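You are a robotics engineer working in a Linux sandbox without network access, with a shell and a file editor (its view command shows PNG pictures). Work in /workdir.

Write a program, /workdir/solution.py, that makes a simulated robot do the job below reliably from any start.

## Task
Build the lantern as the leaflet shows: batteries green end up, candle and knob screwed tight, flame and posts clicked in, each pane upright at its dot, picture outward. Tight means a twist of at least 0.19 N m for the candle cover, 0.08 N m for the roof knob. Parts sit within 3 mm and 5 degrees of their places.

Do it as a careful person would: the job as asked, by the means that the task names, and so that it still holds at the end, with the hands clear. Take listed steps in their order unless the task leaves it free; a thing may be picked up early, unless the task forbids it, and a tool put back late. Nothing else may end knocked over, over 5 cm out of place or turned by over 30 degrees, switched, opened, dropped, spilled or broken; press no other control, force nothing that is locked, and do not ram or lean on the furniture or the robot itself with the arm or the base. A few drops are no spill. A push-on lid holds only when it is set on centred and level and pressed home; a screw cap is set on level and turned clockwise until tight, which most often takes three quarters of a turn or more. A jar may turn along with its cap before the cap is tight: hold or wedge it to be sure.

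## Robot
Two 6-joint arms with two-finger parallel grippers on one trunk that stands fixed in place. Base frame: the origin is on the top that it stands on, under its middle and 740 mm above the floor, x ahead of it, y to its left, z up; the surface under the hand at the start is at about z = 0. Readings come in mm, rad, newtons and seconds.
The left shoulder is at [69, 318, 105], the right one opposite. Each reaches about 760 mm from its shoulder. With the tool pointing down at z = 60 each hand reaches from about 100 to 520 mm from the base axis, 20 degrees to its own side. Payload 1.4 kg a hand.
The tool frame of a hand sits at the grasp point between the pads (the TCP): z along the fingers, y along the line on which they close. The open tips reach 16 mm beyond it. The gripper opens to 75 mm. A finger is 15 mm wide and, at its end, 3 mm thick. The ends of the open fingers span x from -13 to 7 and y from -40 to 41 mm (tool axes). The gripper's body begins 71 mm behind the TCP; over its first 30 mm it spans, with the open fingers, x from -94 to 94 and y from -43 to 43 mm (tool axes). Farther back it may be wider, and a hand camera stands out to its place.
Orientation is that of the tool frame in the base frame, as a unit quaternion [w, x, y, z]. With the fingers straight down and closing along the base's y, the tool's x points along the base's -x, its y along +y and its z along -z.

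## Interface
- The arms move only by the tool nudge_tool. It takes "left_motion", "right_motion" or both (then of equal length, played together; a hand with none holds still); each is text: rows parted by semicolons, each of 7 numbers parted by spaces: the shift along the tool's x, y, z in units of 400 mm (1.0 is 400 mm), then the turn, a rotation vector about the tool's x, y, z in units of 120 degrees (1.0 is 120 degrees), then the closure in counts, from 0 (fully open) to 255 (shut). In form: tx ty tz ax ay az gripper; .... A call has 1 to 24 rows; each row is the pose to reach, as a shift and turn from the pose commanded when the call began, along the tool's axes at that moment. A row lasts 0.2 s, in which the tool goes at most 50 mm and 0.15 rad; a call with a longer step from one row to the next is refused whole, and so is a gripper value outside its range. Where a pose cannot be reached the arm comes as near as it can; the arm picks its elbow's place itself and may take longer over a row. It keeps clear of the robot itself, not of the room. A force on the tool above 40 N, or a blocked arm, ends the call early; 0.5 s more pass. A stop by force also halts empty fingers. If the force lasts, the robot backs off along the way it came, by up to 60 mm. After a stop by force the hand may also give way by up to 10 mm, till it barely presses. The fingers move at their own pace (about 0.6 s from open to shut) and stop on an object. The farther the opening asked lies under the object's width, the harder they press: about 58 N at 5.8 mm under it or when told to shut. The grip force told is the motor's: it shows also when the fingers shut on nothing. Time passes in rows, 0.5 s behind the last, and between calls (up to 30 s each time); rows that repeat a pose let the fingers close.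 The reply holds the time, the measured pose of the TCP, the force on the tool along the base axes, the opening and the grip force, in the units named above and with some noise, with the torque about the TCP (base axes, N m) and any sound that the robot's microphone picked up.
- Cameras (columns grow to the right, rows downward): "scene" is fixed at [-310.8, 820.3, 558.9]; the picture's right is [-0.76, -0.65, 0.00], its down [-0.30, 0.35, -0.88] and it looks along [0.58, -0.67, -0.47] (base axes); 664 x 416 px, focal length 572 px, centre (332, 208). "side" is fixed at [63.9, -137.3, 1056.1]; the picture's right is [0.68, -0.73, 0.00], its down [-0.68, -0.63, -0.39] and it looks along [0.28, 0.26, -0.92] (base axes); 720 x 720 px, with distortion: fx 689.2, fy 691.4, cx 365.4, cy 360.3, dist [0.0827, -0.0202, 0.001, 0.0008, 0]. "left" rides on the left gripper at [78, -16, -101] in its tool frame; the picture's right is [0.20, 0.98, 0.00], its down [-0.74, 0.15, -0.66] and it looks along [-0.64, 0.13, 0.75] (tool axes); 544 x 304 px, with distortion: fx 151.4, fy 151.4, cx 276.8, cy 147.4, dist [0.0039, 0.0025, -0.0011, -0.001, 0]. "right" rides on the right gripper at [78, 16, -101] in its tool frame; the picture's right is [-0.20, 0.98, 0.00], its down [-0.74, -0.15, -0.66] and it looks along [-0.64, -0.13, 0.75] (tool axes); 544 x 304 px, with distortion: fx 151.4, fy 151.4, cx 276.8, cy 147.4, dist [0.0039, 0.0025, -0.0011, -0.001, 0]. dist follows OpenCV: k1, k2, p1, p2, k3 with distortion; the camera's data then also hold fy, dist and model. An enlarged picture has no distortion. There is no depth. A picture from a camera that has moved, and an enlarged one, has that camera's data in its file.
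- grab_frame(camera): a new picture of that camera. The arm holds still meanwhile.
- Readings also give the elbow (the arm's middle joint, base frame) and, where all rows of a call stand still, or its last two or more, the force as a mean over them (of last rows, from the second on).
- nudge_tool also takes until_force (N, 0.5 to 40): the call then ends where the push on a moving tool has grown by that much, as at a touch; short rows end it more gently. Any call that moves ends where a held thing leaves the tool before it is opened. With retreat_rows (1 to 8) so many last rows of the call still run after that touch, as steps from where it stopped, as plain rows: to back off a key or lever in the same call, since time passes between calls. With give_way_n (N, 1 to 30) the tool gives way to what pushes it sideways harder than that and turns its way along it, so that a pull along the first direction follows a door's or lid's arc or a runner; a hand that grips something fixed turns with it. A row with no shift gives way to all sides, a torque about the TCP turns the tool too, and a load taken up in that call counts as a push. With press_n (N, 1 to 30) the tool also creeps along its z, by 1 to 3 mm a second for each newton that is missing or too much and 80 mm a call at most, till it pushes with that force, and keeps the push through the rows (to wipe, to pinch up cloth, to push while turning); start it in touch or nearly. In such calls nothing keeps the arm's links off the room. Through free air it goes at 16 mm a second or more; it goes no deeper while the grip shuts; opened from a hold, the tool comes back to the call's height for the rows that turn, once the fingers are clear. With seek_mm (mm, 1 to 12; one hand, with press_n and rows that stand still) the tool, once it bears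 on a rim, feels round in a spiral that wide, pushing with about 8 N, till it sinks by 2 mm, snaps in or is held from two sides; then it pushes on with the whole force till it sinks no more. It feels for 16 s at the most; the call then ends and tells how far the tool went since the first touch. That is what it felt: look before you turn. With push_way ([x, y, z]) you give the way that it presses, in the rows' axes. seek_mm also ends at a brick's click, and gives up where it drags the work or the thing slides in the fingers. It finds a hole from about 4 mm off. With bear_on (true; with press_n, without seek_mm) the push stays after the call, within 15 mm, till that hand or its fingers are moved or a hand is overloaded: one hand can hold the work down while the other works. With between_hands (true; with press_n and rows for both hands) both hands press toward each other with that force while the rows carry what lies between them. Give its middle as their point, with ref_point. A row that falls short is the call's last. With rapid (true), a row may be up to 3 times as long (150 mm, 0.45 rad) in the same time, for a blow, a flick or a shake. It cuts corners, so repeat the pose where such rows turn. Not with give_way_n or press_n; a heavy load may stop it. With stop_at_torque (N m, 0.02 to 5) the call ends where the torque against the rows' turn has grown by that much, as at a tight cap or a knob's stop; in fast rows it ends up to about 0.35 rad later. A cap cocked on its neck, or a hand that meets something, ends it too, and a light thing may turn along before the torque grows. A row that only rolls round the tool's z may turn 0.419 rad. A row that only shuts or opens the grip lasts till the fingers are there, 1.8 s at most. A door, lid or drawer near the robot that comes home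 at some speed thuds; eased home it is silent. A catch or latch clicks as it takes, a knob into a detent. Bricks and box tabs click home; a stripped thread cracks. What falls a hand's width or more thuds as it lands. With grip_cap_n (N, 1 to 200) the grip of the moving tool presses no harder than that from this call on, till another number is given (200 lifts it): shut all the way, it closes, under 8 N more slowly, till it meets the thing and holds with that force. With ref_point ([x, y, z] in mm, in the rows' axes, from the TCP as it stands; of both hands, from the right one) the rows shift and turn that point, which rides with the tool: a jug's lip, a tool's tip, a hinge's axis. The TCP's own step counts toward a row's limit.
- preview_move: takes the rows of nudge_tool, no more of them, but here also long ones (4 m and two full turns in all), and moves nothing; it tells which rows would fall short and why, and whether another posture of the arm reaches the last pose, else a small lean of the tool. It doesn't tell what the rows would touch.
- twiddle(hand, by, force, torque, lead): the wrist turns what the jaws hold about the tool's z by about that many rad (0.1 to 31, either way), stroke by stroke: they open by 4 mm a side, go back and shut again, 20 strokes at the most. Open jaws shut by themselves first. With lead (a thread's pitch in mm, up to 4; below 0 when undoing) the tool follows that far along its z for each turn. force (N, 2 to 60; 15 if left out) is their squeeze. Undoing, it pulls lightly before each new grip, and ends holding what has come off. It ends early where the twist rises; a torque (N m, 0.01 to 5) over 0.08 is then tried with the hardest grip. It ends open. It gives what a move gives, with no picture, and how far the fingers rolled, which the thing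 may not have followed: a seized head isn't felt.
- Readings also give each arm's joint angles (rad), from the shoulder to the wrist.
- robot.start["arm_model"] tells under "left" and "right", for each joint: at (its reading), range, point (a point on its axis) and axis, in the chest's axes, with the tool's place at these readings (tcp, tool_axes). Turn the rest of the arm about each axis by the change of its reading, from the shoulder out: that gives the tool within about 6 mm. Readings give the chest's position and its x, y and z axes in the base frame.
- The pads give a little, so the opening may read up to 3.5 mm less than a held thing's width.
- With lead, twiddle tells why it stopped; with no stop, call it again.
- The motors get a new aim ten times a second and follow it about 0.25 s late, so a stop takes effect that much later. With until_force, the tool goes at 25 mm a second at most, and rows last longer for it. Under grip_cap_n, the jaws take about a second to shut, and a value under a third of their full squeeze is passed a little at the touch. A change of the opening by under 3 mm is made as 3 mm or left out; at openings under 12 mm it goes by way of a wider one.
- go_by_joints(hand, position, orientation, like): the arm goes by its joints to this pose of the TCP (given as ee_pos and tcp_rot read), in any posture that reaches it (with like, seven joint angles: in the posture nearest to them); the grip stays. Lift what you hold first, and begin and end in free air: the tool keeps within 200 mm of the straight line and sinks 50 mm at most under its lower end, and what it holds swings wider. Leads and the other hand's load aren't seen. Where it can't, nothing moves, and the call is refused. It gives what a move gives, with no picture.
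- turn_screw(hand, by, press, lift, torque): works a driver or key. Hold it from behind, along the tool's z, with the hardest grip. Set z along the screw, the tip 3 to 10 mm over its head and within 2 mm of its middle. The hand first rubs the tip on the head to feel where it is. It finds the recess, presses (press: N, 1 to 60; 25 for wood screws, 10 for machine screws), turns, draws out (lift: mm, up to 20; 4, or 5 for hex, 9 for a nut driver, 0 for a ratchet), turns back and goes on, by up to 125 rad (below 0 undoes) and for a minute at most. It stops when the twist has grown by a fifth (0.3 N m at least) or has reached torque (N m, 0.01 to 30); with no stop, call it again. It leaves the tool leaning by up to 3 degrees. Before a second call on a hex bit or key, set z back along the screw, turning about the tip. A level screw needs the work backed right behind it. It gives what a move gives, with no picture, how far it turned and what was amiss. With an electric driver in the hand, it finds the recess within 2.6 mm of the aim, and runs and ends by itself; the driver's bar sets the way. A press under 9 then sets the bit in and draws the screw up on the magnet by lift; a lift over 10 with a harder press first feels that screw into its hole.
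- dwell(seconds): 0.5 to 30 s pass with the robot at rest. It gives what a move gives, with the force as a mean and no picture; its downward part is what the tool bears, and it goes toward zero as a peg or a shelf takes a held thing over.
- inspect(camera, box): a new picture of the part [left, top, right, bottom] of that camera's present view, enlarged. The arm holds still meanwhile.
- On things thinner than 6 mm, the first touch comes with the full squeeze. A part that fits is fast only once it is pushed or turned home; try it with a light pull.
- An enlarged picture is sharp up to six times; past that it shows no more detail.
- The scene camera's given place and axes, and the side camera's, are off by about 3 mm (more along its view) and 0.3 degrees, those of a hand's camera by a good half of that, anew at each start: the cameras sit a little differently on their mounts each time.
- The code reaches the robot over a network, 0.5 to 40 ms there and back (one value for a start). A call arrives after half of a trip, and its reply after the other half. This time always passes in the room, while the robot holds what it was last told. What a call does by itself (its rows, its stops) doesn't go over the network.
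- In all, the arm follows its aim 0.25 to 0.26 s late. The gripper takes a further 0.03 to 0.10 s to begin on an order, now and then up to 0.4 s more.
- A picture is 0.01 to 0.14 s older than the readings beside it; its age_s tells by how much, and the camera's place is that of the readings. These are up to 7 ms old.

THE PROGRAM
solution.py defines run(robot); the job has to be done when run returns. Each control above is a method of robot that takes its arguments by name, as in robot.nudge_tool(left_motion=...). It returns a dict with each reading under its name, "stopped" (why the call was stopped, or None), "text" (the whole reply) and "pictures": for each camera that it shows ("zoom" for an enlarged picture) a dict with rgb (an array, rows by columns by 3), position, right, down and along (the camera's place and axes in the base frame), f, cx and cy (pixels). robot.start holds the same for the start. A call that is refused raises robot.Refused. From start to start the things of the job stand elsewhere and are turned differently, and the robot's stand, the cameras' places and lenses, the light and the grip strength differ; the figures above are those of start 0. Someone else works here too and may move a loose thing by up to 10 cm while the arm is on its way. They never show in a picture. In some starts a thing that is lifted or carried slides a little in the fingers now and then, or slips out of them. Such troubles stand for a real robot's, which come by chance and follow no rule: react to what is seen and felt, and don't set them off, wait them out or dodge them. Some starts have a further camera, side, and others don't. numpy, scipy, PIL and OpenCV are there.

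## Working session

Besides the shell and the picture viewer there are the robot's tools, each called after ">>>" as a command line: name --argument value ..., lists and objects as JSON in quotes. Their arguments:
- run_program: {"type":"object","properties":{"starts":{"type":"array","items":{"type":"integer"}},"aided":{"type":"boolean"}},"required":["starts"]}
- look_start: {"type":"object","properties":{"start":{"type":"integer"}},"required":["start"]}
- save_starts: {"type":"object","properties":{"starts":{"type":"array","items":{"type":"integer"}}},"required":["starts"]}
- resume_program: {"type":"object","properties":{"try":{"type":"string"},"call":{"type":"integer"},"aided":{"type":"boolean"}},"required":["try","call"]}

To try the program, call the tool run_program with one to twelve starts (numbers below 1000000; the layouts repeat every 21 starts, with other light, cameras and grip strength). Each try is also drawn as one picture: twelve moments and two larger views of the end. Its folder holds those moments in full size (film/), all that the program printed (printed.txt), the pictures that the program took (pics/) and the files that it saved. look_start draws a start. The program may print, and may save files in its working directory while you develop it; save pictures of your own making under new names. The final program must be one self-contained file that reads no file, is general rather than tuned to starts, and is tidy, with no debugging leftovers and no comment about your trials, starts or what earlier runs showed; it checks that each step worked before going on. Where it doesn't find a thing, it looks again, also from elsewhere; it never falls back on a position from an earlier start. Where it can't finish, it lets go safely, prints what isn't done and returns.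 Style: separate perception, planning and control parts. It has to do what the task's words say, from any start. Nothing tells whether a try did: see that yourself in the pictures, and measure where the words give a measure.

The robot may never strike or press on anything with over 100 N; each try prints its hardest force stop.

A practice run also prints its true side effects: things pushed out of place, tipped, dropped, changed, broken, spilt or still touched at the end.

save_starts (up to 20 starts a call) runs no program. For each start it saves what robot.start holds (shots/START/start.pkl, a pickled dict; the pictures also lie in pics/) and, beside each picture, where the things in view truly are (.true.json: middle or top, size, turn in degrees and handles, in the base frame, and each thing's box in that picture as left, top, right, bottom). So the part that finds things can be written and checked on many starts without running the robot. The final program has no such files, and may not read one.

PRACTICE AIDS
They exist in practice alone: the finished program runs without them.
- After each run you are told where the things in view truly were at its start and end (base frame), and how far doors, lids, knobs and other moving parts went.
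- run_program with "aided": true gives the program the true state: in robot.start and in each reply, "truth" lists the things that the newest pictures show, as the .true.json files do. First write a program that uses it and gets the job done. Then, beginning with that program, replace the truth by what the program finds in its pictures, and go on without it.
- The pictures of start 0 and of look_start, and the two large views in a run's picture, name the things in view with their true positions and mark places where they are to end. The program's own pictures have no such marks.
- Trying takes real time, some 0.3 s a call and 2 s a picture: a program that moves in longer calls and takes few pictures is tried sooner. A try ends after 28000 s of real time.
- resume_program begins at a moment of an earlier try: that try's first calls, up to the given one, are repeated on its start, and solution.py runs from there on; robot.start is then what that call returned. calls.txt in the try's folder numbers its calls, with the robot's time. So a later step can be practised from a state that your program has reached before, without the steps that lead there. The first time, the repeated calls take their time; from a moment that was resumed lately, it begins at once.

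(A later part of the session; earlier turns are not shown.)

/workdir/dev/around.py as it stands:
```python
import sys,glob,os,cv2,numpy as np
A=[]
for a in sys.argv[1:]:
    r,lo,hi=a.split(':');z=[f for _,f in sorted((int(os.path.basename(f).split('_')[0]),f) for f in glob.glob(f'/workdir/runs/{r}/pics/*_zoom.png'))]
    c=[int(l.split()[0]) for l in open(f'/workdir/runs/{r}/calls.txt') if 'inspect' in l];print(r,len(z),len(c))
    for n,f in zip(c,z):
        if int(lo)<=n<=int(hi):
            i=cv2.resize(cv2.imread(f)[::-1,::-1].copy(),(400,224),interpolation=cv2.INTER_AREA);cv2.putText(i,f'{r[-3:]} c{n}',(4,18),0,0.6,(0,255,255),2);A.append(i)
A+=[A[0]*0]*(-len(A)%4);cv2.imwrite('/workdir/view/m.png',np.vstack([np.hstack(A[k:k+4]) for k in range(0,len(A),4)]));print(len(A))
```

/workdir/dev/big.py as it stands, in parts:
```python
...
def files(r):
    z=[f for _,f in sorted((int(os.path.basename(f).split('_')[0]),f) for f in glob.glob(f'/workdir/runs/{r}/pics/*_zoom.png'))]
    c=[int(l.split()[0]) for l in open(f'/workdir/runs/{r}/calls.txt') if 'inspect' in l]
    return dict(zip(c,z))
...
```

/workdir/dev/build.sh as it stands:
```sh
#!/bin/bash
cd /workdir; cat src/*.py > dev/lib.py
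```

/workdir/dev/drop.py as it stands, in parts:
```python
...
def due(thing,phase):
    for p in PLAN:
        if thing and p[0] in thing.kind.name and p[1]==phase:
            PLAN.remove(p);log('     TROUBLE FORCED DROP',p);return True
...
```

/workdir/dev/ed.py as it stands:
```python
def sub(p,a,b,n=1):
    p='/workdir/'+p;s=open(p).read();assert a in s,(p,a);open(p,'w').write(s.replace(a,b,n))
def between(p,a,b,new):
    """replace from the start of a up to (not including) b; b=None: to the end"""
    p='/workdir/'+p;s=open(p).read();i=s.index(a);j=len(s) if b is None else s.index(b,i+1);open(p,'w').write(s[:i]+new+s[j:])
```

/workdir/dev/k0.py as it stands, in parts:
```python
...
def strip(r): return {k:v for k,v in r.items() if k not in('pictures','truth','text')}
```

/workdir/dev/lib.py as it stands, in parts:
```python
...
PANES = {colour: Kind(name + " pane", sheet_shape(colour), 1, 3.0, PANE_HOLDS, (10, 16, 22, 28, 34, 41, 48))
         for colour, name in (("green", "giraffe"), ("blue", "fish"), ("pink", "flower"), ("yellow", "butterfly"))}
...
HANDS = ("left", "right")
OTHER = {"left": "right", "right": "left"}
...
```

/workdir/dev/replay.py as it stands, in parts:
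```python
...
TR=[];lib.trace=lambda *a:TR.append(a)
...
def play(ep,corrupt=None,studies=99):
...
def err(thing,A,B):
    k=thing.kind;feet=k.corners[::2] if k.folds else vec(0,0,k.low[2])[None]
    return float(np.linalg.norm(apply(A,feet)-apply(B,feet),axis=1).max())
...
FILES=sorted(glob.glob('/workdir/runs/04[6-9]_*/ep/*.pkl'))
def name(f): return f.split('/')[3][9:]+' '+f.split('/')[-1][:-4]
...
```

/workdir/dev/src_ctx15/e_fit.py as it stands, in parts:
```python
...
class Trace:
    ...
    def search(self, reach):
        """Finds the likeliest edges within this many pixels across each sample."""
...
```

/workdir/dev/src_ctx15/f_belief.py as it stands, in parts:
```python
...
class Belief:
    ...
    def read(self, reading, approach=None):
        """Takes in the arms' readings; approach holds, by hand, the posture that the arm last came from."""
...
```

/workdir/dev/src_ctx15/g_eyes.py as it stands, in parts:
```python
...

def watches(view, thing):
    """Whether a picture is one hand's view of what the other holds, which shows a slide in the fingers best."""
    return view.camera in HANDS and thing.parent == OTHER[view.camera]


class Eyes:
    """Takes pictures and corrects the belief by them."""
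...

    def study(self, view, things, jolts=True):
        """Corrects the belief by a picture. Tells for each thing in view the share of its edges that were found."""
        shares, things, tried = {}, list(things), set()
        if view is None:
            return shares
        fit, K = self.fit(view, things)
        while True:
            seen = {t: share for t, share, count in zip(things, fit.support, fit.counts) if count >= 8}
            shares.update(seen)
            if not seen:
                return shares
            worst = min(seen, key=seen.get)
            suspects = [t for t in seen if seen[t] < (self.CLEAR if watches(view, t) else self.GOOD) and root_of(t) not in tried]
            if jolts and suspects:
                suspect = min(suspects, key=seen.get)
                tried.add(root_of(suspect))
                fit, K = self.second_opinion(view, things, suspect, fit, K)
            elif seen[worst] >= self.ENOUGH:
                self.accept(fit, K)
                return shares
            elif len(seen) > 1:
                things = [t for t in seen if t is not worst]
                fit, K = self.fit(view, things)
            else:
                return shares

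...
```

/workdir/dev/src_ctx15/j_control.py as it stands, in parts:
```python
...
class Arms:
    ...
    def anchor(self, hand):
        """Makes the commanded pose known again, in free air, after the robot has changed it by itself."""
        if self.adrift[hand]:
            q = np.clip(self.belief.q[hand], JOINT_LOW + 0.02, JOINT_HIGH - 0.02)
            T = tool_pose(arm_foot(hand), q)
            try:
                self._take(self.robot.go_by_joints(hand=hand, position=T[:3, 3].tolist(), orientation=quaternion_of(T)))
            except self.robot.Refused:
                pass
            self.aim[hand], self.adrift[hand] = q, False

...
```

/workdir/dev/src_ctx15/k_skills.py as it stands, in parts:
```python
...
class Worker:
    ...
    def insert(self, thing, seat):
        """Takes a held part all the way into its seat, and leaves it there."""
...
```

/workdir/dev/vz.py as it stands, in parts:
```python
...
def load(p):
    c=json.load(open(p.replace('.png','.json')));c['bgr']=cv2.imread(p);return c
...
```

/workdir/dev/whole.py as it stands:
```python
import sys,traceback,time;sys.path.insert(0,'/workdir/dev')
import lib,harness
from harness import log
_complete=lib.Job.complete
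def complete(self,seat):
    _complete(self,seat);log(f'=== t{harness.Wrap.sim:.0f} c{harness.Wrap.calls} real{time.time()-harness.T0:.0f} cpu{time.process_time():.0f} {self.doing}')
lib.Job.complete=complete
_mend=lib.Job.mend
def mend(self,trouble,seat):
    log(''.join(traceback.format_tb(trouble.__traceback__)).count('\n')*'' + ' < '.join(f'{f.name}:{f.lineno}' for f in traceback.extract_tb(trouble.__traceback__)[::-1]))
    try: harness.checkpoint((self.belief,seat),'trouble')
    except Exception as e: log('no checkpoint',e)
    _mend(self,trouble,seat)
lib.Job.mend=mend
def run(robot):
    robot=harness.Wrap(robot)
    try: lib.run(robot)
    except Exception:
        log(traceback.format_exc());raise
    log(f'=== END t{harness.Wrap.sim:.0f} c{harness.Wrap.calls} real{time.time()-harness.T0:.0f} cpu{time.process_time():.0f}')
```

View /workdir/view/m.png

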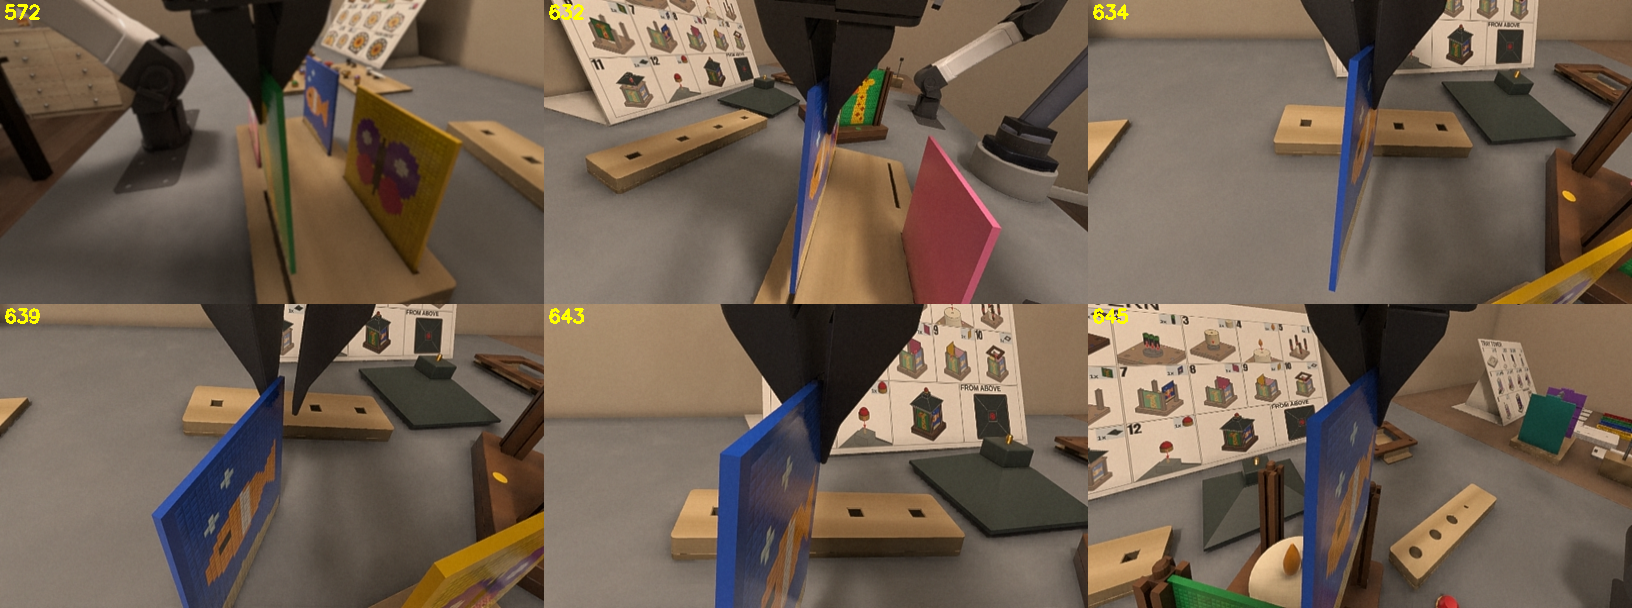

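```bash
cd /workdir && python - <<'E'
import sys,json;sys.path.insert(0,'dev');import big,numpy as np
F=big.files('062_start225')
for n in (629,632,634,639,643,645,647,649,650):
    d=json.load(open(F[n].replace('.png','.json')));print(n,d['position'],d['along'],round(np.degrees(np.arcsin(-d['along'][2])),1),d['f'],d['cx'],d['cy'])
E
cat src/e_fit.py
```

```text
629 [254.5, 354.7, 131.5] [0.1355, -0.9575, -0.2547] 14.8 332.0 263.2 203.3
632 [254.7, 354.7, 168.5] [0.1257, -0.9579, -0.2578] 14.9 213.6 259.3 206.7
634 [269.8, 218.0, 208.3] [0.7674, -0.3335, -0.5476] 33.2 244.4 258.2 237.0
639 [269.8, 218.0, 176.4] [0.7667, -0.3321, -0.5494] 33.3 244.4 258.2 237.0
643 [259.7, 222.0, 164.7] [0.8575, -0.3753, -0.3519] 20.6 326.8 265.4 200.4
645 [174.2, 7.7, 278.4] [0.6717, -0.654, -0.3478] 20.4 228.8 253.3 221.1
647 [148.5, -227.8, 227.9] [0.5443, 0.1615, -0.8231] 55.4 398.5 -106.6 242.1
649 [177.9, 4.6, 268.2] [0.675, -0.6587, -0.3321] 19.4 229.4 243.8 222.0
650 [148.6, -227.9, 227.8] [0.5447, 0.1611, -0.823] 55.4 401.8 -82.2 244.2

# ============================================================================
# Perception: pictures, and fitting models to their edges
# ============================================================================

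class View:
    """One picture, with its lens and the colour that the table top has in it."""

    def __init__(self, camera, picture, grey=None):
        self.camera = camera
        self.rgb = np.asarray(picture["rgb"]).astype(np.float32)
        self.height, self.width = self.rgb.shape[:2]
        axes = np.column_stack([picture["right"], picture["down"], picture["along"]]).astype(float)
        self.told = pose(Rotation.from_matrix(axes).as_matrix(), picture["position"])
        self.focal = vec(picture["f"], picture.get("fy", picture["f"]))
        self.centre = vec(picture["cx"] - 0.5, picture["cy"] - 0.5)
        self.dist = np.array(picture["dist"], float) if picture.get("dist") is not None else np.zeros(5)
        self.table = np.zeros((0, 3))
        self.grey = np.log(np.median(self.rgb.reshape(-1, 3), axis=0) + 8) if grey is None else grey

    def trimmed(self, share):
        """Cuts this share off each side."""
        x, y = int(share * self.width), int(share * self.height)
        self.rgb, self.centre = np.ascontiguousarray(self.rgb[y:-y, x:-x]), self.centre - (x, y)
        self.height, self.width = self.rgb.shape[:2]
        return self

    def project(self, points):
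        """Pixels of points in the camera's frame; points out of sight land far outside."""
        z = np.maximum(points[..., 2], 1e-6)
        x, y = points[..., 0] / z, points[..., 1] / z
        r2 = np.minimum(x * x + y * y, 6.0)
        k1, k2, p1, p2, k3 = self.dist
        wide = (x * x + y * y > 1.3 * ((self.width / self.focal[0]) ** 2 + (self.height / self.focal[1]) ** 2) / 4)
        gain = 1 + r2 * (k1 + r2 * (k2 + r2 * k3))
        u = np.where(wide, x, x * gain + 2 * p1 * x * y + p2 * (r2 + 2 * x * x))
        v = np.where(wide, y, y * gain + p1 * (r2 + 2 * y * y) + 2 * p2 * x * y)
        pixels = np.stack([u, v], -1) * self.focal + self.centre
        return np.where(points[..., 2:3] > 5, np.clip(pixels, -1e4, 1e4), -1e4)

    def rays(self, pixels):
        """Directions in the camera's frame that belong to pixels."""
        K = np.array([[self.focal[0], 0, self.centre[0]], [0, self.focal[1], self.centre[1]], [0, 0, 1]])
        flat = cv2.undistortPoints(np.array(pixels, float).reshape(-1, 1, 2), K, self.dist).reshape(-1, 2)
        return unit(np.column_stack([flat, np.ones(len(flat))]))

    def inside(self, pixels, margin=1):
        u, v = pixels[..., 0], pixels[..., 1]
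        return (u >= margin) & (v >= margin) & (u <= self.width - 1 - margin) & (v <= self.height - 1 - margin)

    def tones(self, rgb):
        """Brightness and hue against the table top, as the materials are listed."""
        L = np.log(np.maximum(rgb, 0) + 8) - self.grey.astype(np.float32)
        return np.stack([L.mean(-1), L[..., 0] - L[..., 1], L[..., 2] - L[..., 1]], -1)


def likeness(tones, material, strictness=1.0):
    """How well tones suit a material (an index, or an array of them), from 0 to 1."""
    d2 = (((tones - MATERIAL_MEAN[material]) / MATERIAL_SPREAD[material]) ** 2).sum(-1)
    return (1 + d2 * (strictness / 6)) ** -3


def sample(image, pixels):
    """The image's values at an array of pixels."""
    flat = np.asarray(pixels, np.float32).reshape(-1, 2)
    size = len(flat)
    padded = np.zeros((-(-max(size, 1) // 512) * 512, 2), np.float32)
    padded[:size] = flat
    values = cv2.remap(image, padded.reshape(-1, 512, 2), None, cv2.INTER_LINEAR, borderMode=cv2.BORDER_REPLICATE)
    return values.reshape((-1,) + image.shape[2:])[:size].reshape(np.shape(pixels)[:-1] + image.shape[2:])


def hidden(points, bodies, balls=(np.zeros((0, 3)), np.zeros(0))):
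    """Which points, in the camera's frame, lie behind one of the bodies (pose, solids, skin) or balls."""
    rays, (centres, radii) = unit(points), balls
    ahead = rays @ centres.T
    nearest = np.clip(ahead, 0, np.linalg.norm(points, axis=1)[:, None])
    covered = ((centres ** 2).sum(1) - 2 * nearest * ahead + nearest ** 2 < radii ** 2).any(1)
    for T, solids, skin in bodies:
        back = inverse(T)
        for solid in solids:
            centre = T[:3, :3] @ solid.centre + T[:3, 3]
            near = ~covered & (centre @ centre - np.maximum(rays @ centre, 0) ** 2 < (solid.radius + 2 * abs(skin)) ** 2)
            if near.any():
                covered[near] = solid.hides(back[:3, 3], apply(back, points[near]), skin)
    return covered


class Trace:
    """The edges of one shape that one picture should show, and the edges found beside them."""

    CHOICES = 4

    def __init__(self, view, shape, T, bodies, balls):
        self.view, self.T = view, T
        rows = shape.edges(inverse(T)[:3, 3])
        points = apply(T, rows[:, 0:3])
        pixels = view.project(points)
        ahead = view.project(points + 0.1 * rows[:, 3:6] @ T[:3, :3].T) - pixels
        inward = view.project(points + 0.1 * rows[:, 6:9] @ T[:3, :3].T) - pixels
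        normal = unit(ahead) @ np.array([[0, 1.0], [-1, 0]])
        normal *= -np.sign((normal * inward).sum(1))[:, None]
        keep = view.inside(pixels, 3) & (np.linalg.norm(ahead, axis=1) * points[:, 2] > 0.012 * view.focal[0])
        keep[keep] = ~hidden(points[keep], [(T, shape.solids, -0.35)] + bodies, balls)
        self.local, self.pixels, self.normal = rows[keep, 0:3], pixels[keep], normal[keep]
        self.inner, self.outer = rows[keep, 9].astype(int), rows[keep, 10].astype(int)
        self.count = int(keep.sum())
        self.scale = view.focal[0] / np.maximum(points[keep, 2], 1.0)

    def moved(self, T):
        """How far each edge moves across itself, in pixels, if the shape has this pose."""
        return ((self.view.project(apply(T, self.local)) - self.pixels) * self.normal).sum(1)

    def search(self, reach):
        """Finds the likeliest edges within this many pixels across each sample."""
        view = self.view
        step = max(1.0, reach / 28)
        half = int(reach / step) + 4
        offsets = np.arange(-half, half + 1) * step
        line = self.pixels[:, None] + offsets[None, :, None] * self.normal[:, None]
        side = (self.normal @ np.array([[0, 1.0], [-1, 0]]))[:, None] * 1.2 * step
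        image = view.rgb if step < 1.5 else cv2.GaussianBlur(view.rgb, (0, 0), 0.45 * step)
        rgb = (sample(image, line) + sample(image, line + side) + sample(image, line - side)) / 3
        slope = np.linalg.norm(rgb[:, 2:] - rgb[:, :-2], axis=-1)
        before = view.tones((rgb[:, 1:-5] + rgb[:, 0:-6]) / 2)
        after = view.tones((rgb[:, 5:-1] + rgb[:, 6:]) / 2)
        low, mid, high = slope[:, 1:-3], slope[:, 2:-2], slope[:, 3:-1]
        contrast = np.linalg.norm((before - after) * vec(1.0, 1.8, 1.5), axis=-1)
        inner, outer = self.inner[:, None], self.outer[:, None]
        suits = likeness(before, inner) * (0.25 + 0.75 * likeness(after, outer))
        suits *= 1 - 0.6 * likeness(after, inner) / (likeness(after, inner) + likeness(before, inner) + 1e-6)
        merit = (mid >= low) * (mid > high) * suits * contrast ** 2 / (contrast ** 2 + 0.03) * mid / (mid + 6)
        merit *= view.inside(line[:, 3:-3], 1)
        best = np.argsort(-merit, axis=1)[:, :self.CHOICES]
        low, mid, high = (np.take_along_axis(a, best, 1) for a in (low, mid, high))
        fraction = np.clip(0.5 * (low - high) / np.minimum(low - 2 * mid + high, -1e-6), -0.5, 0.5)
        self.found = offsets[3:-3][best] + fraction * step
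        self.merit = np.take_along_axis(merit, best, 1)
        self.step = step


class Fit:
    """Fits standardised unknowns, which start at zero with unit spread, to the edges in pictures.

    places(x) gives, for each sight (view, shape), the shape's pose in the camera's frame;
    screens(x) gives, for each sight, the bodies and the balls that may hide it.
    """

    STRAY = 0.06

    def __init__(self, sights, places, screens, size):
        self.sights, self.places, self.screens = sights, places, screens
        self.x, self.cov = np.zeros(size), np.eye(size)
        rng = np.random.default_rng(1)
        for stage in range(5):
            if not self._trace():
                break
            spread = np.sqrt(((self.J @ self.cov) * self.J).sum(1))
            reach = float(np.clip(2.8 * np.percentile(spread, 85), 5, 110))
            self._search(reach)
            last = reach <= 5
            starts = np.zeros((1, size))
            if not last:
                draws = rng.standard_normal((60 if stage else 160, size)) @ np.linalg.cholesky(self.cov).T
                starts = np.vstack([starts, draws * rng.uniform(0.4, 1.5, (len(draws), 1))])
            self._settle(starts, max(reach / 7, 1.2), max(reach / 30, 0.7), last)
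            if last and stage:
                break
        self._judge()

    def _trace(self):
        places, screens = self.places(self.x), self.screens(self.x)
        self.traces = [Trace(view, shape, T, *hide) for (view, shape), T, hide in zip(self.sights, places, screens)]
        self.live = [k for k, t in enumerate(self.traces) if t.count >= 3]
        if not self.live:
            return False
        columns = []
        for axis in np.eye(len(self.x)):
            moved = self.places(self.x + 1e-3 * axis)
            columns.append(np.concatenate([self.traces[k].moved(moved[k]) for k in self.live]) * 1e3)
        self.J = np.column_stack(columns)
        return True

    def _search(self, reach):
        traces = [self.traces[k] for k in self.live]
        for trace in traces:
            trace.search(reach)
        self.found = np.vstack([t.found for t in traces])
        self.merit = np.vstack([t.merit for t in traces])
        self.noise = np.concatenate([np.hypot(1.2 * t.step, 0.45 * t.scale) for t in traces])

    def _shares(self, moves, width):
        miss = self.found[None] - moves[:, :, None]
        weight = self.merit * np.exp(-0.5 * np.minimum((miss / width) ** 2, 60))
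        total = weight.sum(-1) + self.STRAY
        return weight / total[..., None], total

    def _settle(self, steps, wide, narrow, last):
        J, eye = self.J, np.eye(len(self.x))
        for k, width in enumerate(np.geomspace(wide, narrow, 8)):
            shares, total = self._shares(steps @ J.T, width)
            if k in (2, 5, 7):
                merit = np.log(total).sum(1) * 0.25 - 0.5 * ((steps + self.x) ** 2).sum(1)
                keep = np.argsort(-merit)[:{2: 30, 5: 6, 7: 1}[k]]
                steps, shares = steps[keep], shares[keep]
            trust = 1 / np.maximum(self.noise, 1.5 * width) ** 2
            weights = shares.sum(-1) * trust
            H = (J.T[None] * weights[:, None, :]) @ J + eye
            pull = ((shares * self.found).sum(-1) * trust) @ J - self.x
            steps = np.linalg.solve(H, pull[..., None])[..., 0]
        self.x = self.x + steps[0]
        self.cov = np.linalg.inv(H[0] if last else (H[0] - eye) / 3 + eye)
        self.moves = J @ steps[0]

    def _judge(self):
        """For each sight: how many samples it has, the share of them that met an edge, and that share by the edges' merit.

        The score counts the samples that met an edge, less something for unlikely unknowns.
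        """
        self.counts = [t.count for t in self.traces]
        self.support, self.quality = [0.0] * len(self.traces), [0.0] * len(self.traces)
        at = 0
        for k in self.live:
            t = self.traces[k]
            miss = np.abs(t.found - self.moves[at:at + t.count, None])
            merit = (t.merit * (miss < np.maximum(1.2, 0.4 * t.scale)[:, None])).max(1)
            t.met = merit > self.STRAY
            self.support[k], self.quality[k] = float(t.met.mean()), float(np.minimum(merit / 0.3, 1).mean())
            at += t.count
        self.score = np.dot(self.support, self.counts) - 0.25 * self.x @ self.x
```

```bash
cd /workdir && python - <<'E'
import glob,re
n=0;runs=0
for f in sorted(glob.glob('runs/0[3-6]*/log.txt')):
    L=open(f).read().split('\n');runs+=any('DONE giraffe' in l for l in L)
    hand=None
    for i,l in enumerate(L):
        m=re.search(r"plan .*pane.*\['(left|right)'",l)
        if m: hand=m.group(1)
        if 'jolted' in l and 'pane' in l:
            v=next(x for x in L[i:] if x.startswith('  v'))
            prev=next(x for x in L[i::-1] if x.startswith('  c') and hand and hand in x) if hand else ''
            w=re.search(r' w ([\d.]+) ([\d.]+)',prev)
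            print(f[5:17],'OWN  ' if hand and hand in v else 'other',l.strip()[7:75].replace('pane',''),v.split()[0],w and w.group(1))
print(runs)
E
```

```text
033_start135 other giraffe  0.15384615384615385 0.9761904761904762 v0769_319 2.3
033_start135 OWN   giraffe  0.5636363636363636 0.8070175438596491 v0771_320 2.3
033_start135 other fish  0.29545454545454547 0.9761904761904762 v0844_358 2.3
034_start130 OWN   fish  0.6538461538461539 0.8823529411764706 v0707_303 2.0
034_start130 other fish  0.1111111111111111 0.9772727272727273 v0714_307 2.0
034_start130 OWN   fish  0.6346153846153846 0.9 v0719_310 2.0
034_start130 other fish  0.09259259259259259 0.9454545454545454 v0720_311 2.0
034_start130 OWN   fish  0.6296296296296297 0.9259259259259259 v0728_316 2.0
034_start136 OWN   fish  0.6923076923076923 0.9 v0641_254 2.2
034_start136 other fish  0.21212121212121213 0.9402985074626866 v0645_256 2.2
034_start136 OWN   fish  0.6875 0.9375 v0653_261 2.2
034_start139 OWN   giraffe  0.6666666666666666 0.8070175438596491 v0685_257 21.3
034_start155 OWN   fish  0.6545454545454545 0.8148148148148148 v0754_318 2.0
035_start143 OWN   jolt fish  0.5098039215686274 0.6862745098039216 25.852329441914 v0600_239 2.0
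035_start143 OWN   jolt fish  0.6078431372549019 0.9423076923076923 30.784109525316 v0633_248 2.0
035_start143 other jolt fish  0.31666666666666665 0.9666666666666667 254.6502784000 v0654_256 2.0
035_start145 other jolt butterfly  0.041666666666666664 0.9629629629629629 72.87064 v0957_439 2.0
036_start156 other shake fish  0.3870967741935484 0.7878787878787878 122.8913374638 v0715_306 2.1
036_start156 other jolt fish  0.3870967741935484 0.9696969696969697 122.89133746380 v0715_306 2.1
036_start156 OWN   unsettle flower  0.6136363636363636 1.0 26.651010056380148 42.66 v0763_329 21.3
036_start165 other shake fish  0.5652173913043478 0.9855072463768116 119.6025114754 v0688_285 2.1
036_start165 other jolt fish  0.5652173913043478 1.0 119.60251147542998 151.4933738 v0688_285 2.1
036_start197 OWN   jolt fish  0.5833333333333334 0.7837837837837838 20.970494204230 v0730_285 2.2
036_start197 other jolt fish  0.0625 0.9428571428571428 137.185669031858 167.832598 v0735_287 2.2
037_start151 OWN   jolt fish  0.6415094339622641 0.8490566037735849 33.842069685790 v0911_280 2.1
037_start151 other jolt fish  0.46511627906976744 1.0 162.61759439205645 183.363785 v0915_282 2.1
037_start218 OWN   jolt fish  0.6181818181818182 0.8333333333333334 33.851972769544 v0683_269 2.0
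037_start218 other jolt fish  0.5151515151515151 0.967741935483871 101.518005901254 v0704_277 2.0
041_start166 OWN   unsettle giraffe  0.6785714285714286 0.9642857142857143 122.8986 v0483_109 21.1
042_start160 OWN   jolt giraffe  0.38181818181818183 0.7222222222222222 275.6423532 v0355_126 1.9
042_start160 other jolt giraffe  0.2647058823529412 0.582089552238806 215.874063409 v0359_129 1.9
042_start166 other jolt giraffe  0.6875 0.9666666666666667 172.1354190268945 179.18 v0515_107 2.2
042_start166 OWN   jolt giraffe  0.4444444444444444 0.6 298.4316751561097 305.45171 v0571_144 2.2
043_start160 OWN   jolt giraffe  0.25925925925925924 0.6595744680851063 247.4829998 v0308_094 1.9
043_start160 OWN   jolt giraffe  0.38095238095238093 0.6585365853658537 127.3730111 v0402_144 1.9
044_start162 OWN   jolt giraffe  0.34545454545454546 0.65 209.7557571347177 218.991 v0342_114 2.0
045_start177 OWN   unsettle giraffe  0.627906976744186 0.9285714285714286 26.513854 v2522_893 21.2
045_start177 OWN   unsettle fish  0.4782608695652174 0.9777777777777777 21.35418273 v2579_920 21.2
045_start177 OWN   jolt fish  0.5740740740740741 0.7592592592592593 30.805259080663 v2588_924 2.0
045_start177 other shake fish  0.20408163265306123 0.75 123.94655897362657 192.2601 v2598_930 2.0
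045_start177 OWN   jolt fish  0.58 0.9019607843137255 28.594335341557496 45.4666189 v2621_939 2.0
045_start177 other jolt fish  0.19047619047619047 0.6363636363636364 129.5598428065 v2636_944 2.0
045_start177 other jolt fish  0.26153846153846155 0.9375 139.36499862838312 176.768 v2867_1094 2.0
045_start177 OWN   jolt fish  0.6666666666666666 0.8571428571428571 117.89938439209 v2881_1103 2.0
045_start177 OWN   unsettle flower  0.5681818181818182 0.9111111111111111 23.806800 v2917_1119 21.2
045_start177 OWN   unsettle butterfly  0.5333333333333333 1.0 23.473882767788666 44 v2978_1149 21.2
045_start179 other jolt fish  0.5942028985507246 0.9861111111111112 139.18718883696 v0807_346 2.0
045_start186 other jolt giraffe  0.25 1.0 153.36770896253066 179.64992874000748 v0599_241 2.2
045_start187 other jolt butterfly  0.5294117647058824 1.0 8.64511513939166 16.87592 v0782_328 12.0
046_start192 other jolt fish  0.6111111111111112 1.0 122.80354245151298 130.8535433 v0684_273 12.2
046_start193 OWN   unsettle giraffe  0.6888888888888889 0.9777777777777777 30.77338 v0568_228 22.0
046_start193 OWN   jolt fish  0.6727272727272727 0.8888888888888888 36.912403999536 v0634_259 1.9
046_start193 other jolt fish  0.4186046511627907 0.975 159.08711059129914 178.28571 v0638_261 1.9
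046_start193 OWN   jolt fish  0.6530612244897959 0.9411764705882353 194.84492691754 v0646_266 1.9
046_start193 other jolt fish  0.5116279069767442 1.0 143.70459260293273 173.4403159 v0647_267 1.9
046_start196 other shake flower  0.5303030303030303 1.0 128.47653895111932 148.8139 v0716_302 2.2
046_start196 other jolt flower  0.5303030303030303 1.0 128.47653895111932 159.71769 v0716_302 2.2
046_start198 OWN   jolt fish  0.6111111111111112 0.7894736842105263 21.987028677743 v0643_258 2.2
046_start198 other jolt fish  0.19444444444444445 0.9736842105263158 83.12855659262 v0648_260 2.2
046_start198 OWN   unsettle flower  0.6818181818181818 0.9130434782608695 29.562548 v0702_287 21.4
046_start198 other jolt flower  0.5357142857142857 0.9615384615384616 150.107563906 v0724_297 2.2
046_start198 OWN   unsettle butterfly  0.6590909090909091 0.9772727272727273 28.795 v0770_320 21.4
55
```

```bash
cd /workdir && cat dev/rec.py; cat dev/replay2.py; ls runs/*/ep 2>/dev/null | wc -l; ls -d runs/*/ep; du -sh runs/*/ep | tail -3
```

```text
import os,sys,copy,io
exec(open('/workdir/dev/whole.py').read())
import numpy as np,cv2
EP=[None]
def dump(state):
    f=io.BytesIO();p=harness._P(f);p.K=harness._kinds();p.dump(state);return f.getvalue()
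def idx(belief,t): return belief.things.index(t)
_approach=lib.Worker.approach
def approach(self,thing,seat):
    s=copy.copy(seat);s.moves=[]
    EP[0]=[dump((self.belief,s,thing))];_approach(self,thing,seat)
lib.Worker.approach=approach
_read=lib.Belief.read
def read(self,reading,approach=None):
    if EP[0]: EP[0].append(('read',{k:v for k,v in reading.items() if k!='pictures'},approach))
    _read(self,reading,approach)
lib.Belief.read=read
_st=lib.Eyes.study
def study(self,view,things,*a,**k):
    if EP[0] and view is not None:
        v=copy.copy(view);v.rgb=v.rgb.astype(np.uint8);EP[0].append(('study',v,[idx(self.belief,t) for t in things]))
    return _st(self,view,things,*a,**k)
lib.Eyes.study=study
_touched=lib.Worker.touched
def touched(self,thing,seat,much=1.0):
    if EP[0]: EP[0].append(('touched',much))
    _touched(self,thing,seat,much)
lib.Worker.touched=touched
_aim=lib.Worker.aim
def aim(self,thing,seat,mouth):
    try: return _aim(self,thing,seat,mouth)
    finally:
        if EP[0]:
            import pickle;os.makedirs('ep',exist_ok=True);pickle.dump(EP[0],open(f'ep/{harness.Wrap.calls:04d}_{thing.kind.name.replace(" ","_")}.pkl','wb'));EP[0]=None
lib.Worker.aim=aim
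from replay import *
from multiprocessing import Pool
R=pickle.load(open('/workdir/dev/refs.pkl','rb'))
DS={'battery':(3,6,10),'cover':(5,10,16),'flame':(3,6),'post':(4,8,12,18),'pane':(5,10,15,20),'frame':(2,4),'roof':(4,8),'knob':(3,6)}
def job(a):
    f,d,an=a;ep=pickle.load(open(f,'rb'));t=time.process_time();thing,out,sh=play(ep,(d,an),4);return [err(thing,o,R[f][0][-1]) for o in (out[1:]+out[-1:]*4)[:4]],sh,[t[1] for t in TR],time.process_time()-t
rng=np.random.default_rng(0);J=[]
for f in FILES:
    k=f[:-4].split('_')[-1]
    for d in (0,)+DS[k]: J.append((f,d,rng.uniform(-8,8)*(d>0)))
only=sys.argv[2:];J=[j for j in J if not only or j[0][:-4].split('_')[-1] in only]
step=int(sys.argv[1]);fs=sorted({j[0] for j in J},key=lambda f:(f[:-4].split('_')[-1],f))[::step];J=[j for j in J if j[0] in fs]
res=Pool(2).map(job,J,4);T={}
for (f,d,an),r in zip(J,res): T.setdefault((f[:-4].split('_')[-1],d),[]).append(r)
for k,rs in sorted(T.items()):
    E=np.array([r[0] for r in rs]);print(k,len(rs),'>2.5mm after each look',(E>2.5).sum(0),'med',np.median(E[:,-1]).round(1),'max',E[:,-1].max().round(1),'cpu %.1f'%np.mean([r[3] for r in rs]))
pickle.dump(list(zip(J,res)),open('/tmp/w/res.pkl','wb'))
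143
runs/046_start191/ep
runs/046_start192/ep
runs/046_start193/ep
runs/046_start194/ep
runs/046_start195/ep
runs/046_start196/ep
runs/046_start198/ep
runs/046_start199/ep
60M	runs/046_start196/ep
62M	runs/046_start198/ep
55M	runs/046_start199/ep
```

```bash
cd /workdir && for s in 214 215 216 217 219 220 227 229 231; do echo "== $s"; grep Another runs/062_start$s/printed.txt | cut -c15-140; done; for s in 216 217 219; do awk '{print $1,$2,$4}' runs/062_start$s/calls.txt | tail -n 260 | head -n 170 | awk '{ if ($3==p) {n++} else { if (p!="") printf "%s%d%s ", p,n,(n>3?"@" s:""); p=$3; n=1; s=$1; t=$2 } } END {printf "%s x%d\n",p,n}' | sed 's/nudge_tool/N/g; s/inspect/I/g; s/go_by_joints/G/g'; done; cat dev/replay.py
```

```text
== 214
== 215
== 216
the roof: the roof is not where it was expected.
== 217
the roof: the roof is not where it was expected.
== 219
the post 4: the right arm was stopped on its way: out of reach.
the fish pane: the fish pane is not where it was expected.
the roof: the roof is not where it was expected.
== 220
the second battery: the left arm was stopped on its way: out of reach.
== 227
== 229
the third battery: the battery does not go in.
== 231
the flame: the left arm was stopped on its way: out of reach.
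N2 I1 N1 I1 N1 I1 N1 I2 N1 I2 N1 I2 N1 I2 N1 I2 N1 I2 N3 I2 N3 I2 N3 I2 N3 I2 N3 I2 N3 I2 N3 I2 N3 I2 N3 I2 N3 I2 N3 I2 N3 I2 N3 I2 N3 I2 N3 I2 N3 I2 N3 I2 N3 I2 N3 I2 N3 I2 N3 I2 N3 I2 N3 I2 N3 I2 N3 I2 N3 I2 N3 I2 N3 I2 N3 I x2
I1 N1 I2 N1 I2 N1 I2 N1 I2 N3 I2 N3 I2 N3 I2 N3 I2 N3 I2 N3 I2 N3 I2 N3 I2 N3 I2 N3 I2 N3 I2 N3 I2 N3 I2 N3 I2 N3 I2 N3 I2 N3 I2 N3 I2 N3 I2 N3 I2 N3 I2 N3 I2 N3 I2 N3 I2 N3 I2 N3 I2 N3 I2 N3 I2 N3 I2 N3 I2 N3 I2 N x2
I1 N3 I2 N3 I2 N3 I2 N3 I2 N3 I2 N3 I2 N3 I2 N3 I2 N3 I2 N3 I2 N3 I2 N3 I2 N3 I2 N3 I2 N3 I2 N3 I2 N3 I2 N3 I2 N3 I2 N3 I2 N3 I2 N3 I2 N3 I2 N3 I2 N3 I2 N3 I2 N3 I2 N3 I2 N3 I2 N3 I2 N3 I2 N3 I2 N3 I2 N3 I x1
import sys,os,io,glob,pickle,types,time
sys.path.insert(0,'/workdir/dev');os.makedirs('/tmp/w',exist_ok=True);os.chdir('/tmp/w')
os.environ['OMP_NUM_THREADS']=os.environ['OPENBLAS_NUM_THREADS']='1'
import lib,harness,numpy as np,copy,cv2
from lib import *
cv2.setNumThreads(1)
harness.SAVE['pics']=False
lib.Eyes.fit=harness._fit;lib.Eyes.study=harness._study
TR=[];lib.trace=lambda *a:TR.append(a)
ROBOT=types.SimpleNamespace(start=pickle.load(open('/workdir/shots/3/start.pkl','rb')))
def play(ep,corrupt=None,studies=99):
    u=harness._U(io.BytesIO(ep[0]));u.K=harness._kinds();belief,seat,thing=u.load()
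    eyes=Eyes(ROBOT,belief);w=Worker(belief,eyes,None);out=[thing.local.copy()];sh=[];TR.clear()
    for e in ep[1:]:
        if e[0]=='read': belief.read(e[1],e[2])
        elif e[0]=='touched':
            if corrupt and len(out)==1:
                d,a=corrupt;H=belief.frame(thing.parent);y=H[:3,1];up=UP-y*y[2]
                thing.local=inverse(H)@shift(*up*d)@H@shift(0,0,6)@turn_y(a*DEG)@shift(0,0,-6)@thing.local
            w.touched(thing,seat,e[1])
        else:
            v=copy.copy(e[1]);v.rgb=v.rgb.astype(np.float32)
            s=eyes.study(v,[belief.things[k] for k in e[2]]);out.append(thing.local.copy());sh.append(round(s.get(thing,-1),2))
            if len(sh)>=studies: break
    return thing,out,sh
def err(thing,A,B):
    k=thing.kind;feet=k.corners[::2] if k.folds else vec(0,0,k.low[2])[None]
    return float(np.linalg.norm(apply(A,feet)-apply(B,feet),axis=1).max())
def ref(f):
    ep=pickle.load(open(f,'rb'));thing,out,sh=play(ep);return out,sh,[t[1] for t in TR]
FILES=sorted(glob.glob('/workdir/runs/04[6-9]_*/ep/*.pkl'))
def name(f): return f.split('/')[3][9:]+' '+f.split('/')[-1][:-4]
if __name__=='__main__':
    from multiprocessing import Pool
    R=dict(zip(FILES,Pool(2).map(ref,FILES)));pickle.dump(R,open('/workdir/dev/refs.pkl','wb'))
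    for f,(out,sh,tr) in R.items():
        D=out[0]@inverse(out[-1]);p=vec(0,0,6);mv=inverse(out[0])[:3,:3]@(apply(inverse(D),p)-p);an=gap_between(out[0],out[-1])[1]/DEG
        if norm(mv)>2.5 or tr: print(name(f),mv.round(1),round(tilt_of(inverse(out[0])@out[-1])/DEG),sh,tr)
```

```bash
cd /workdir && for s in 216 217 219; do awk '{print $1,$2,$4}' runs/062_start$s/calls.txt | tail -n +160 | awk '{ if ($3==p) {n++} else { if (p=="inspect" && n>2) printf "%s%d@%s ", p,n,s; p=$3; n=1; s=$1; t=$2 } } END {printf "end %d\n",$1}'; done
```

```text
inspect9@862 inspect9@873 end 1188
inspect4@814 inspect9@824 inspect9@835 end 1172
inspect9@753 inspect9@764 inspect9@924 inspect9@935 end 1269
```

```bash
cd /workdir && python dev/around.py 062_start216:856:861 062_start216:882:887 062_start217:818:823 062_start217:844:849 062_start219:744:752 062_start219:773:778 062_start219:918:923 062_start219:944:949
```

```text
062_start216 631 631
062_start216 631 631
062_start217 616 616
062_start217 616 616
062_start219 662 662
062_start219 662 662
062_start219 662 662
062_start219 662 662
20
```

View /workdir/view/m.png

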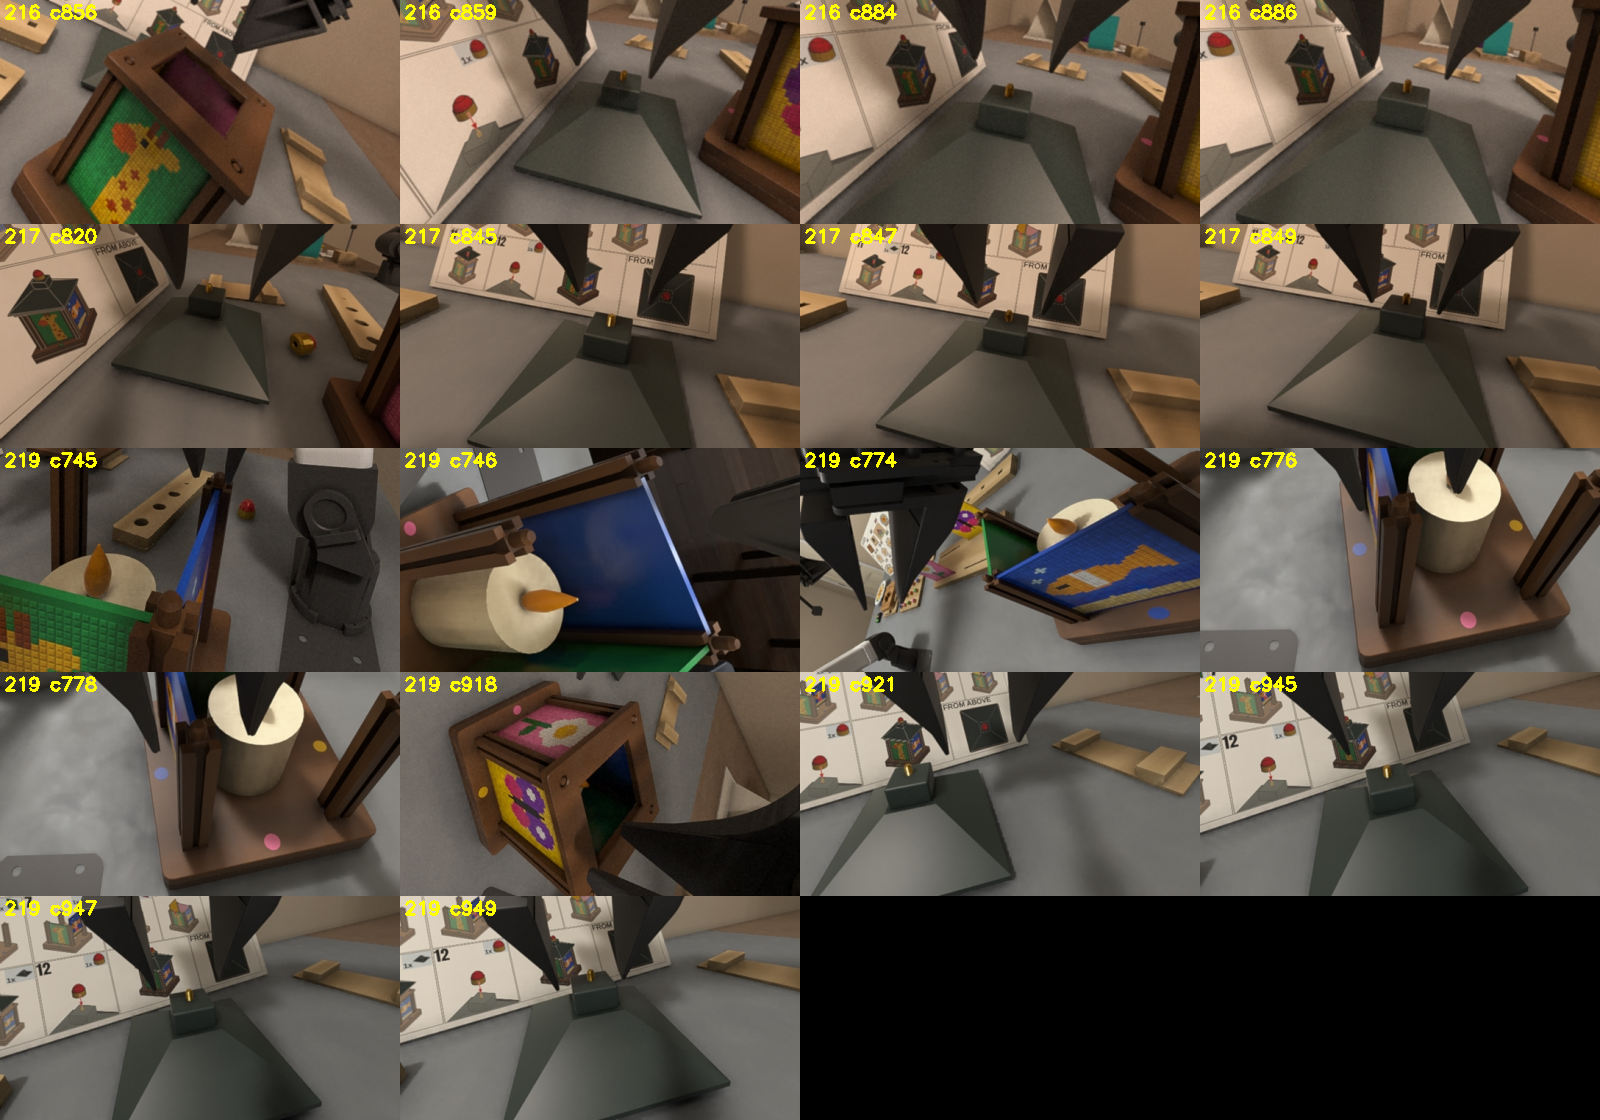

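```bash
cd /workdir && python - <<'E'
import sys;sys.path.insert(0,'dev')
from ed import sub,between
sub('src/g_eyes.py','''def watches(view, thing):
    """Whether a picture is one hand's view of what the other holds, which shows a slide in the fingers best."""
    return view.camera in HANDS and thing.parent == OTHER[view.camera]


''','')
sub('src/g_eyes.py',"seen[t] < (self.CLEAR if watches(view, t) else self.GOOD) and","seen[t] < self.due(view, t) and")
sub('src/g_eyes.py','''    def study(self, view, things, jolts=True):''','''    def due(self, view, thing):
        """The share of a thing's edges under which a picture hints that it has shifted.

        A slide in the fingers shows best from the other hand. A hand sees its own pane edge on, which tells nothing of that.
        """
        if thing.parent == view.camera and thing.kind in PANES.values():
            return 0.0
        return self.CLEAR if view.camera in HANDS and thing.parent == OTHER[view.camera] else self.GOOD

    def study(self, view, things, jolts=True):''')
E
dev/build.sh; cat > dev/replay3.py <<'E'
from replay import *
import replay
from multiprocessing import Pool
R=pickle.load(open('/workdir/dev/refs.pkl','rb'))
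F=[f for f in FILES if 'pane' in f and f in R]
def job(f):
    ep=pickle.load(open(f,'rb'));thing,out,sh=play(ep);ref=R[f][0][-1]
    return name(f),[round(err(thing,o,ref),1) for o in out],sh,[t[1] for t in TR]
for r in Pool(2).map(job,F): print(*r)
E
cd dev && time python replay3.py
```

```text
191 0590_giraffe_pane [3.9, 4.6, 0.6, 0.5, 0.2, 0.2, 0.0] [0.89, 1.0, 0.93, 0.98, 0.89, 1.0] []
191 0647_fish_pane [1.5, 1.4, 0.2, 0.2, 0.0] [0.98, 1.0, 0.95, 1.0] []
191 0707_flower_pane [1.8, 1.6, 0.2, 0.2, 0.0] [0.96, 0.98, 0.93, 0.97] []
191 0767_butterfly_pane [1.5, 1.4, 0.3, 0.3, 0.1, 0.1, 0.0] [0.94, 1.0, 0.94, 0.98, 0.96, 1.0] []
192 0604_giraffe_pane [1.6, 0.7, 0.3, 0.3, 0.0] [0.95, 0.98, 0.93, 0.98] []
192 0662_fish_pane [1.5, 1.3, 0.4, 0.3, 0.0] [0.96, 0.98, 0.94, 0.95] []
192 0740_flower_pane [1.3, 0.9, 0.1, 0.1, 0.0] [0.96, 0.98, 0.93, 0.98] []
192 0796_butterfly_pane [1.3, 1.2, 0.1, 0.1, 0.0] [1.0, 0.99, 0.96, 0.96] []
193 0584_giraffe_pane [1.6, 1.4, 0.3, 0.2, 0.0] [0.91, 0.99, 0.93, 0.99] []
193 0644_fish_pane [9.7, 11.6, 1.2, 0.9, 0.6, 0.5, 0.0] [0.87, 0.97, 0.73, 1.0, 0.7, 1.0] ['jolt']
193 0700_flower_pane [1.4, 1.3, 0.4, 0.3, 0.0] [0.93, 0.97, 0.93, 0.99] []
193 0757_butterfly_pane [1.5, 1.0, 0.4, 0.4, 0.0] [0.96, 0.97, 0.98, 1.0] []
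194 0571_giraffe_pane [1.6, 1.5, 0.2, 0.2, 0.0] [0.91, 1.0, 0.93, 0.99] []
194 0629_fish_pane [2.3, 0.4, 0.2, 0.2, 0.0] [0.95, 1.0, 0.96, 1.0] []
194 0686_flower_pane [1.7, 1.4, 0.5, 0.3, 0.0] [0.95, 1.0, 0.96, 1.0] []
194 0744_butterfly_pane [1.4, 1.2, 0.2, 0.2, 0.0] [0.96, 0.93, 0.98, 1.0] []
195 0607_giraffe_pane [1.6, 1.2, 0.3, 0.3, 0.0] [0.98, 1.0, 0.95, 1.0] []
195 0664_fish_pane [1.3, 1.5, 0.2, 0.2, 0.0] [0.95, 0.99, 0.91, 0.99] []
195 0721_flower_pane [1.7, 1.1, 0.2, 0.2, 0.0] [0.94, 0.99, 0.94, 0.99] []
195 0779_butterfly_pane [2.0, 1.7, 0.2, 0.1, 0.0] [0.95, 0.99, 0.98, 0.97] []
196 0603_giraffe_pane [1.4, 1.5, 0.3, 0.2, 0.0] [0.93, 1.0, 1.0, 1.0] []
196 0663_fish_pane [2.5, 0.8, 0.1, 0.1, 0.1, 0.1, 0.0] [0.85, 1.0, 0.96, 1.0, 0.94, 0.99] []
196 0719_flower_pane [9.5, 10.2, 0.6, 0.2, 0.0] [0.82, 1.0, 0.98, 0.99] ['shake', 'jolt']
196 0783_butterfly_pane [1.4, 1.1, 0.2, 0.1, 0.0] [0.98, 1.0, 1.0, 0.98] []
198 0593_giraffe_pane [1.4, 1.6, 0.2, 0.1, 0.1, 0.1, 0.0] [0.94, 0.99, 0.94, 0.99, 0.85, 0.99] []
198 0660_fish_pane [12.9, 12.3, 0.9, 0.3, 0.2, 0.1, 0.1, 0.1, 0.0, 0.0, 0.0] [0.89, 0.97, 0.91, 1.0, 0.91, 0.97, 0.89, 0.95, 0.92, 0.97] ['jolt']
198 0727_flower_pane [8.2, 8.6, 1.4, 1.0, 0.0] [0.96, 0.96, 1.0, 1.0] ['jolt']
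198 0789_butterfly_pane [1.1, 1.1, 0.2, 0.2, 0.1, 0.0, 0.0] [0.95, 0.96, 1.0, 0.93, 0.98, 0.97] []
199 0590_giraffe_pane [1.8, 1.9, 0.7, 0.6, 0.2, 0.1, 0.0] [0.98, 0.96, 0.91, 0.93, 0.87, 0.96] []
199 0648_fish_pane [2.3, 1.2, 0.2, 0.1, 0.0] [1.0, 0.97, 0.96, 1.0] []
199 0705_flower_pane [1.7, 1.4, 0.3, 0.4, 0.0] [0.96, 0.97, 0.98, 0.95] []
199 0746_butterfly_pane [1.8, 1.7, 0.6, 0.5, 0.0] [0.98, 0.96, 1.0, 0.96] []
real	0m9.832s
user	0m16.919s
sys	0m0.257s
```

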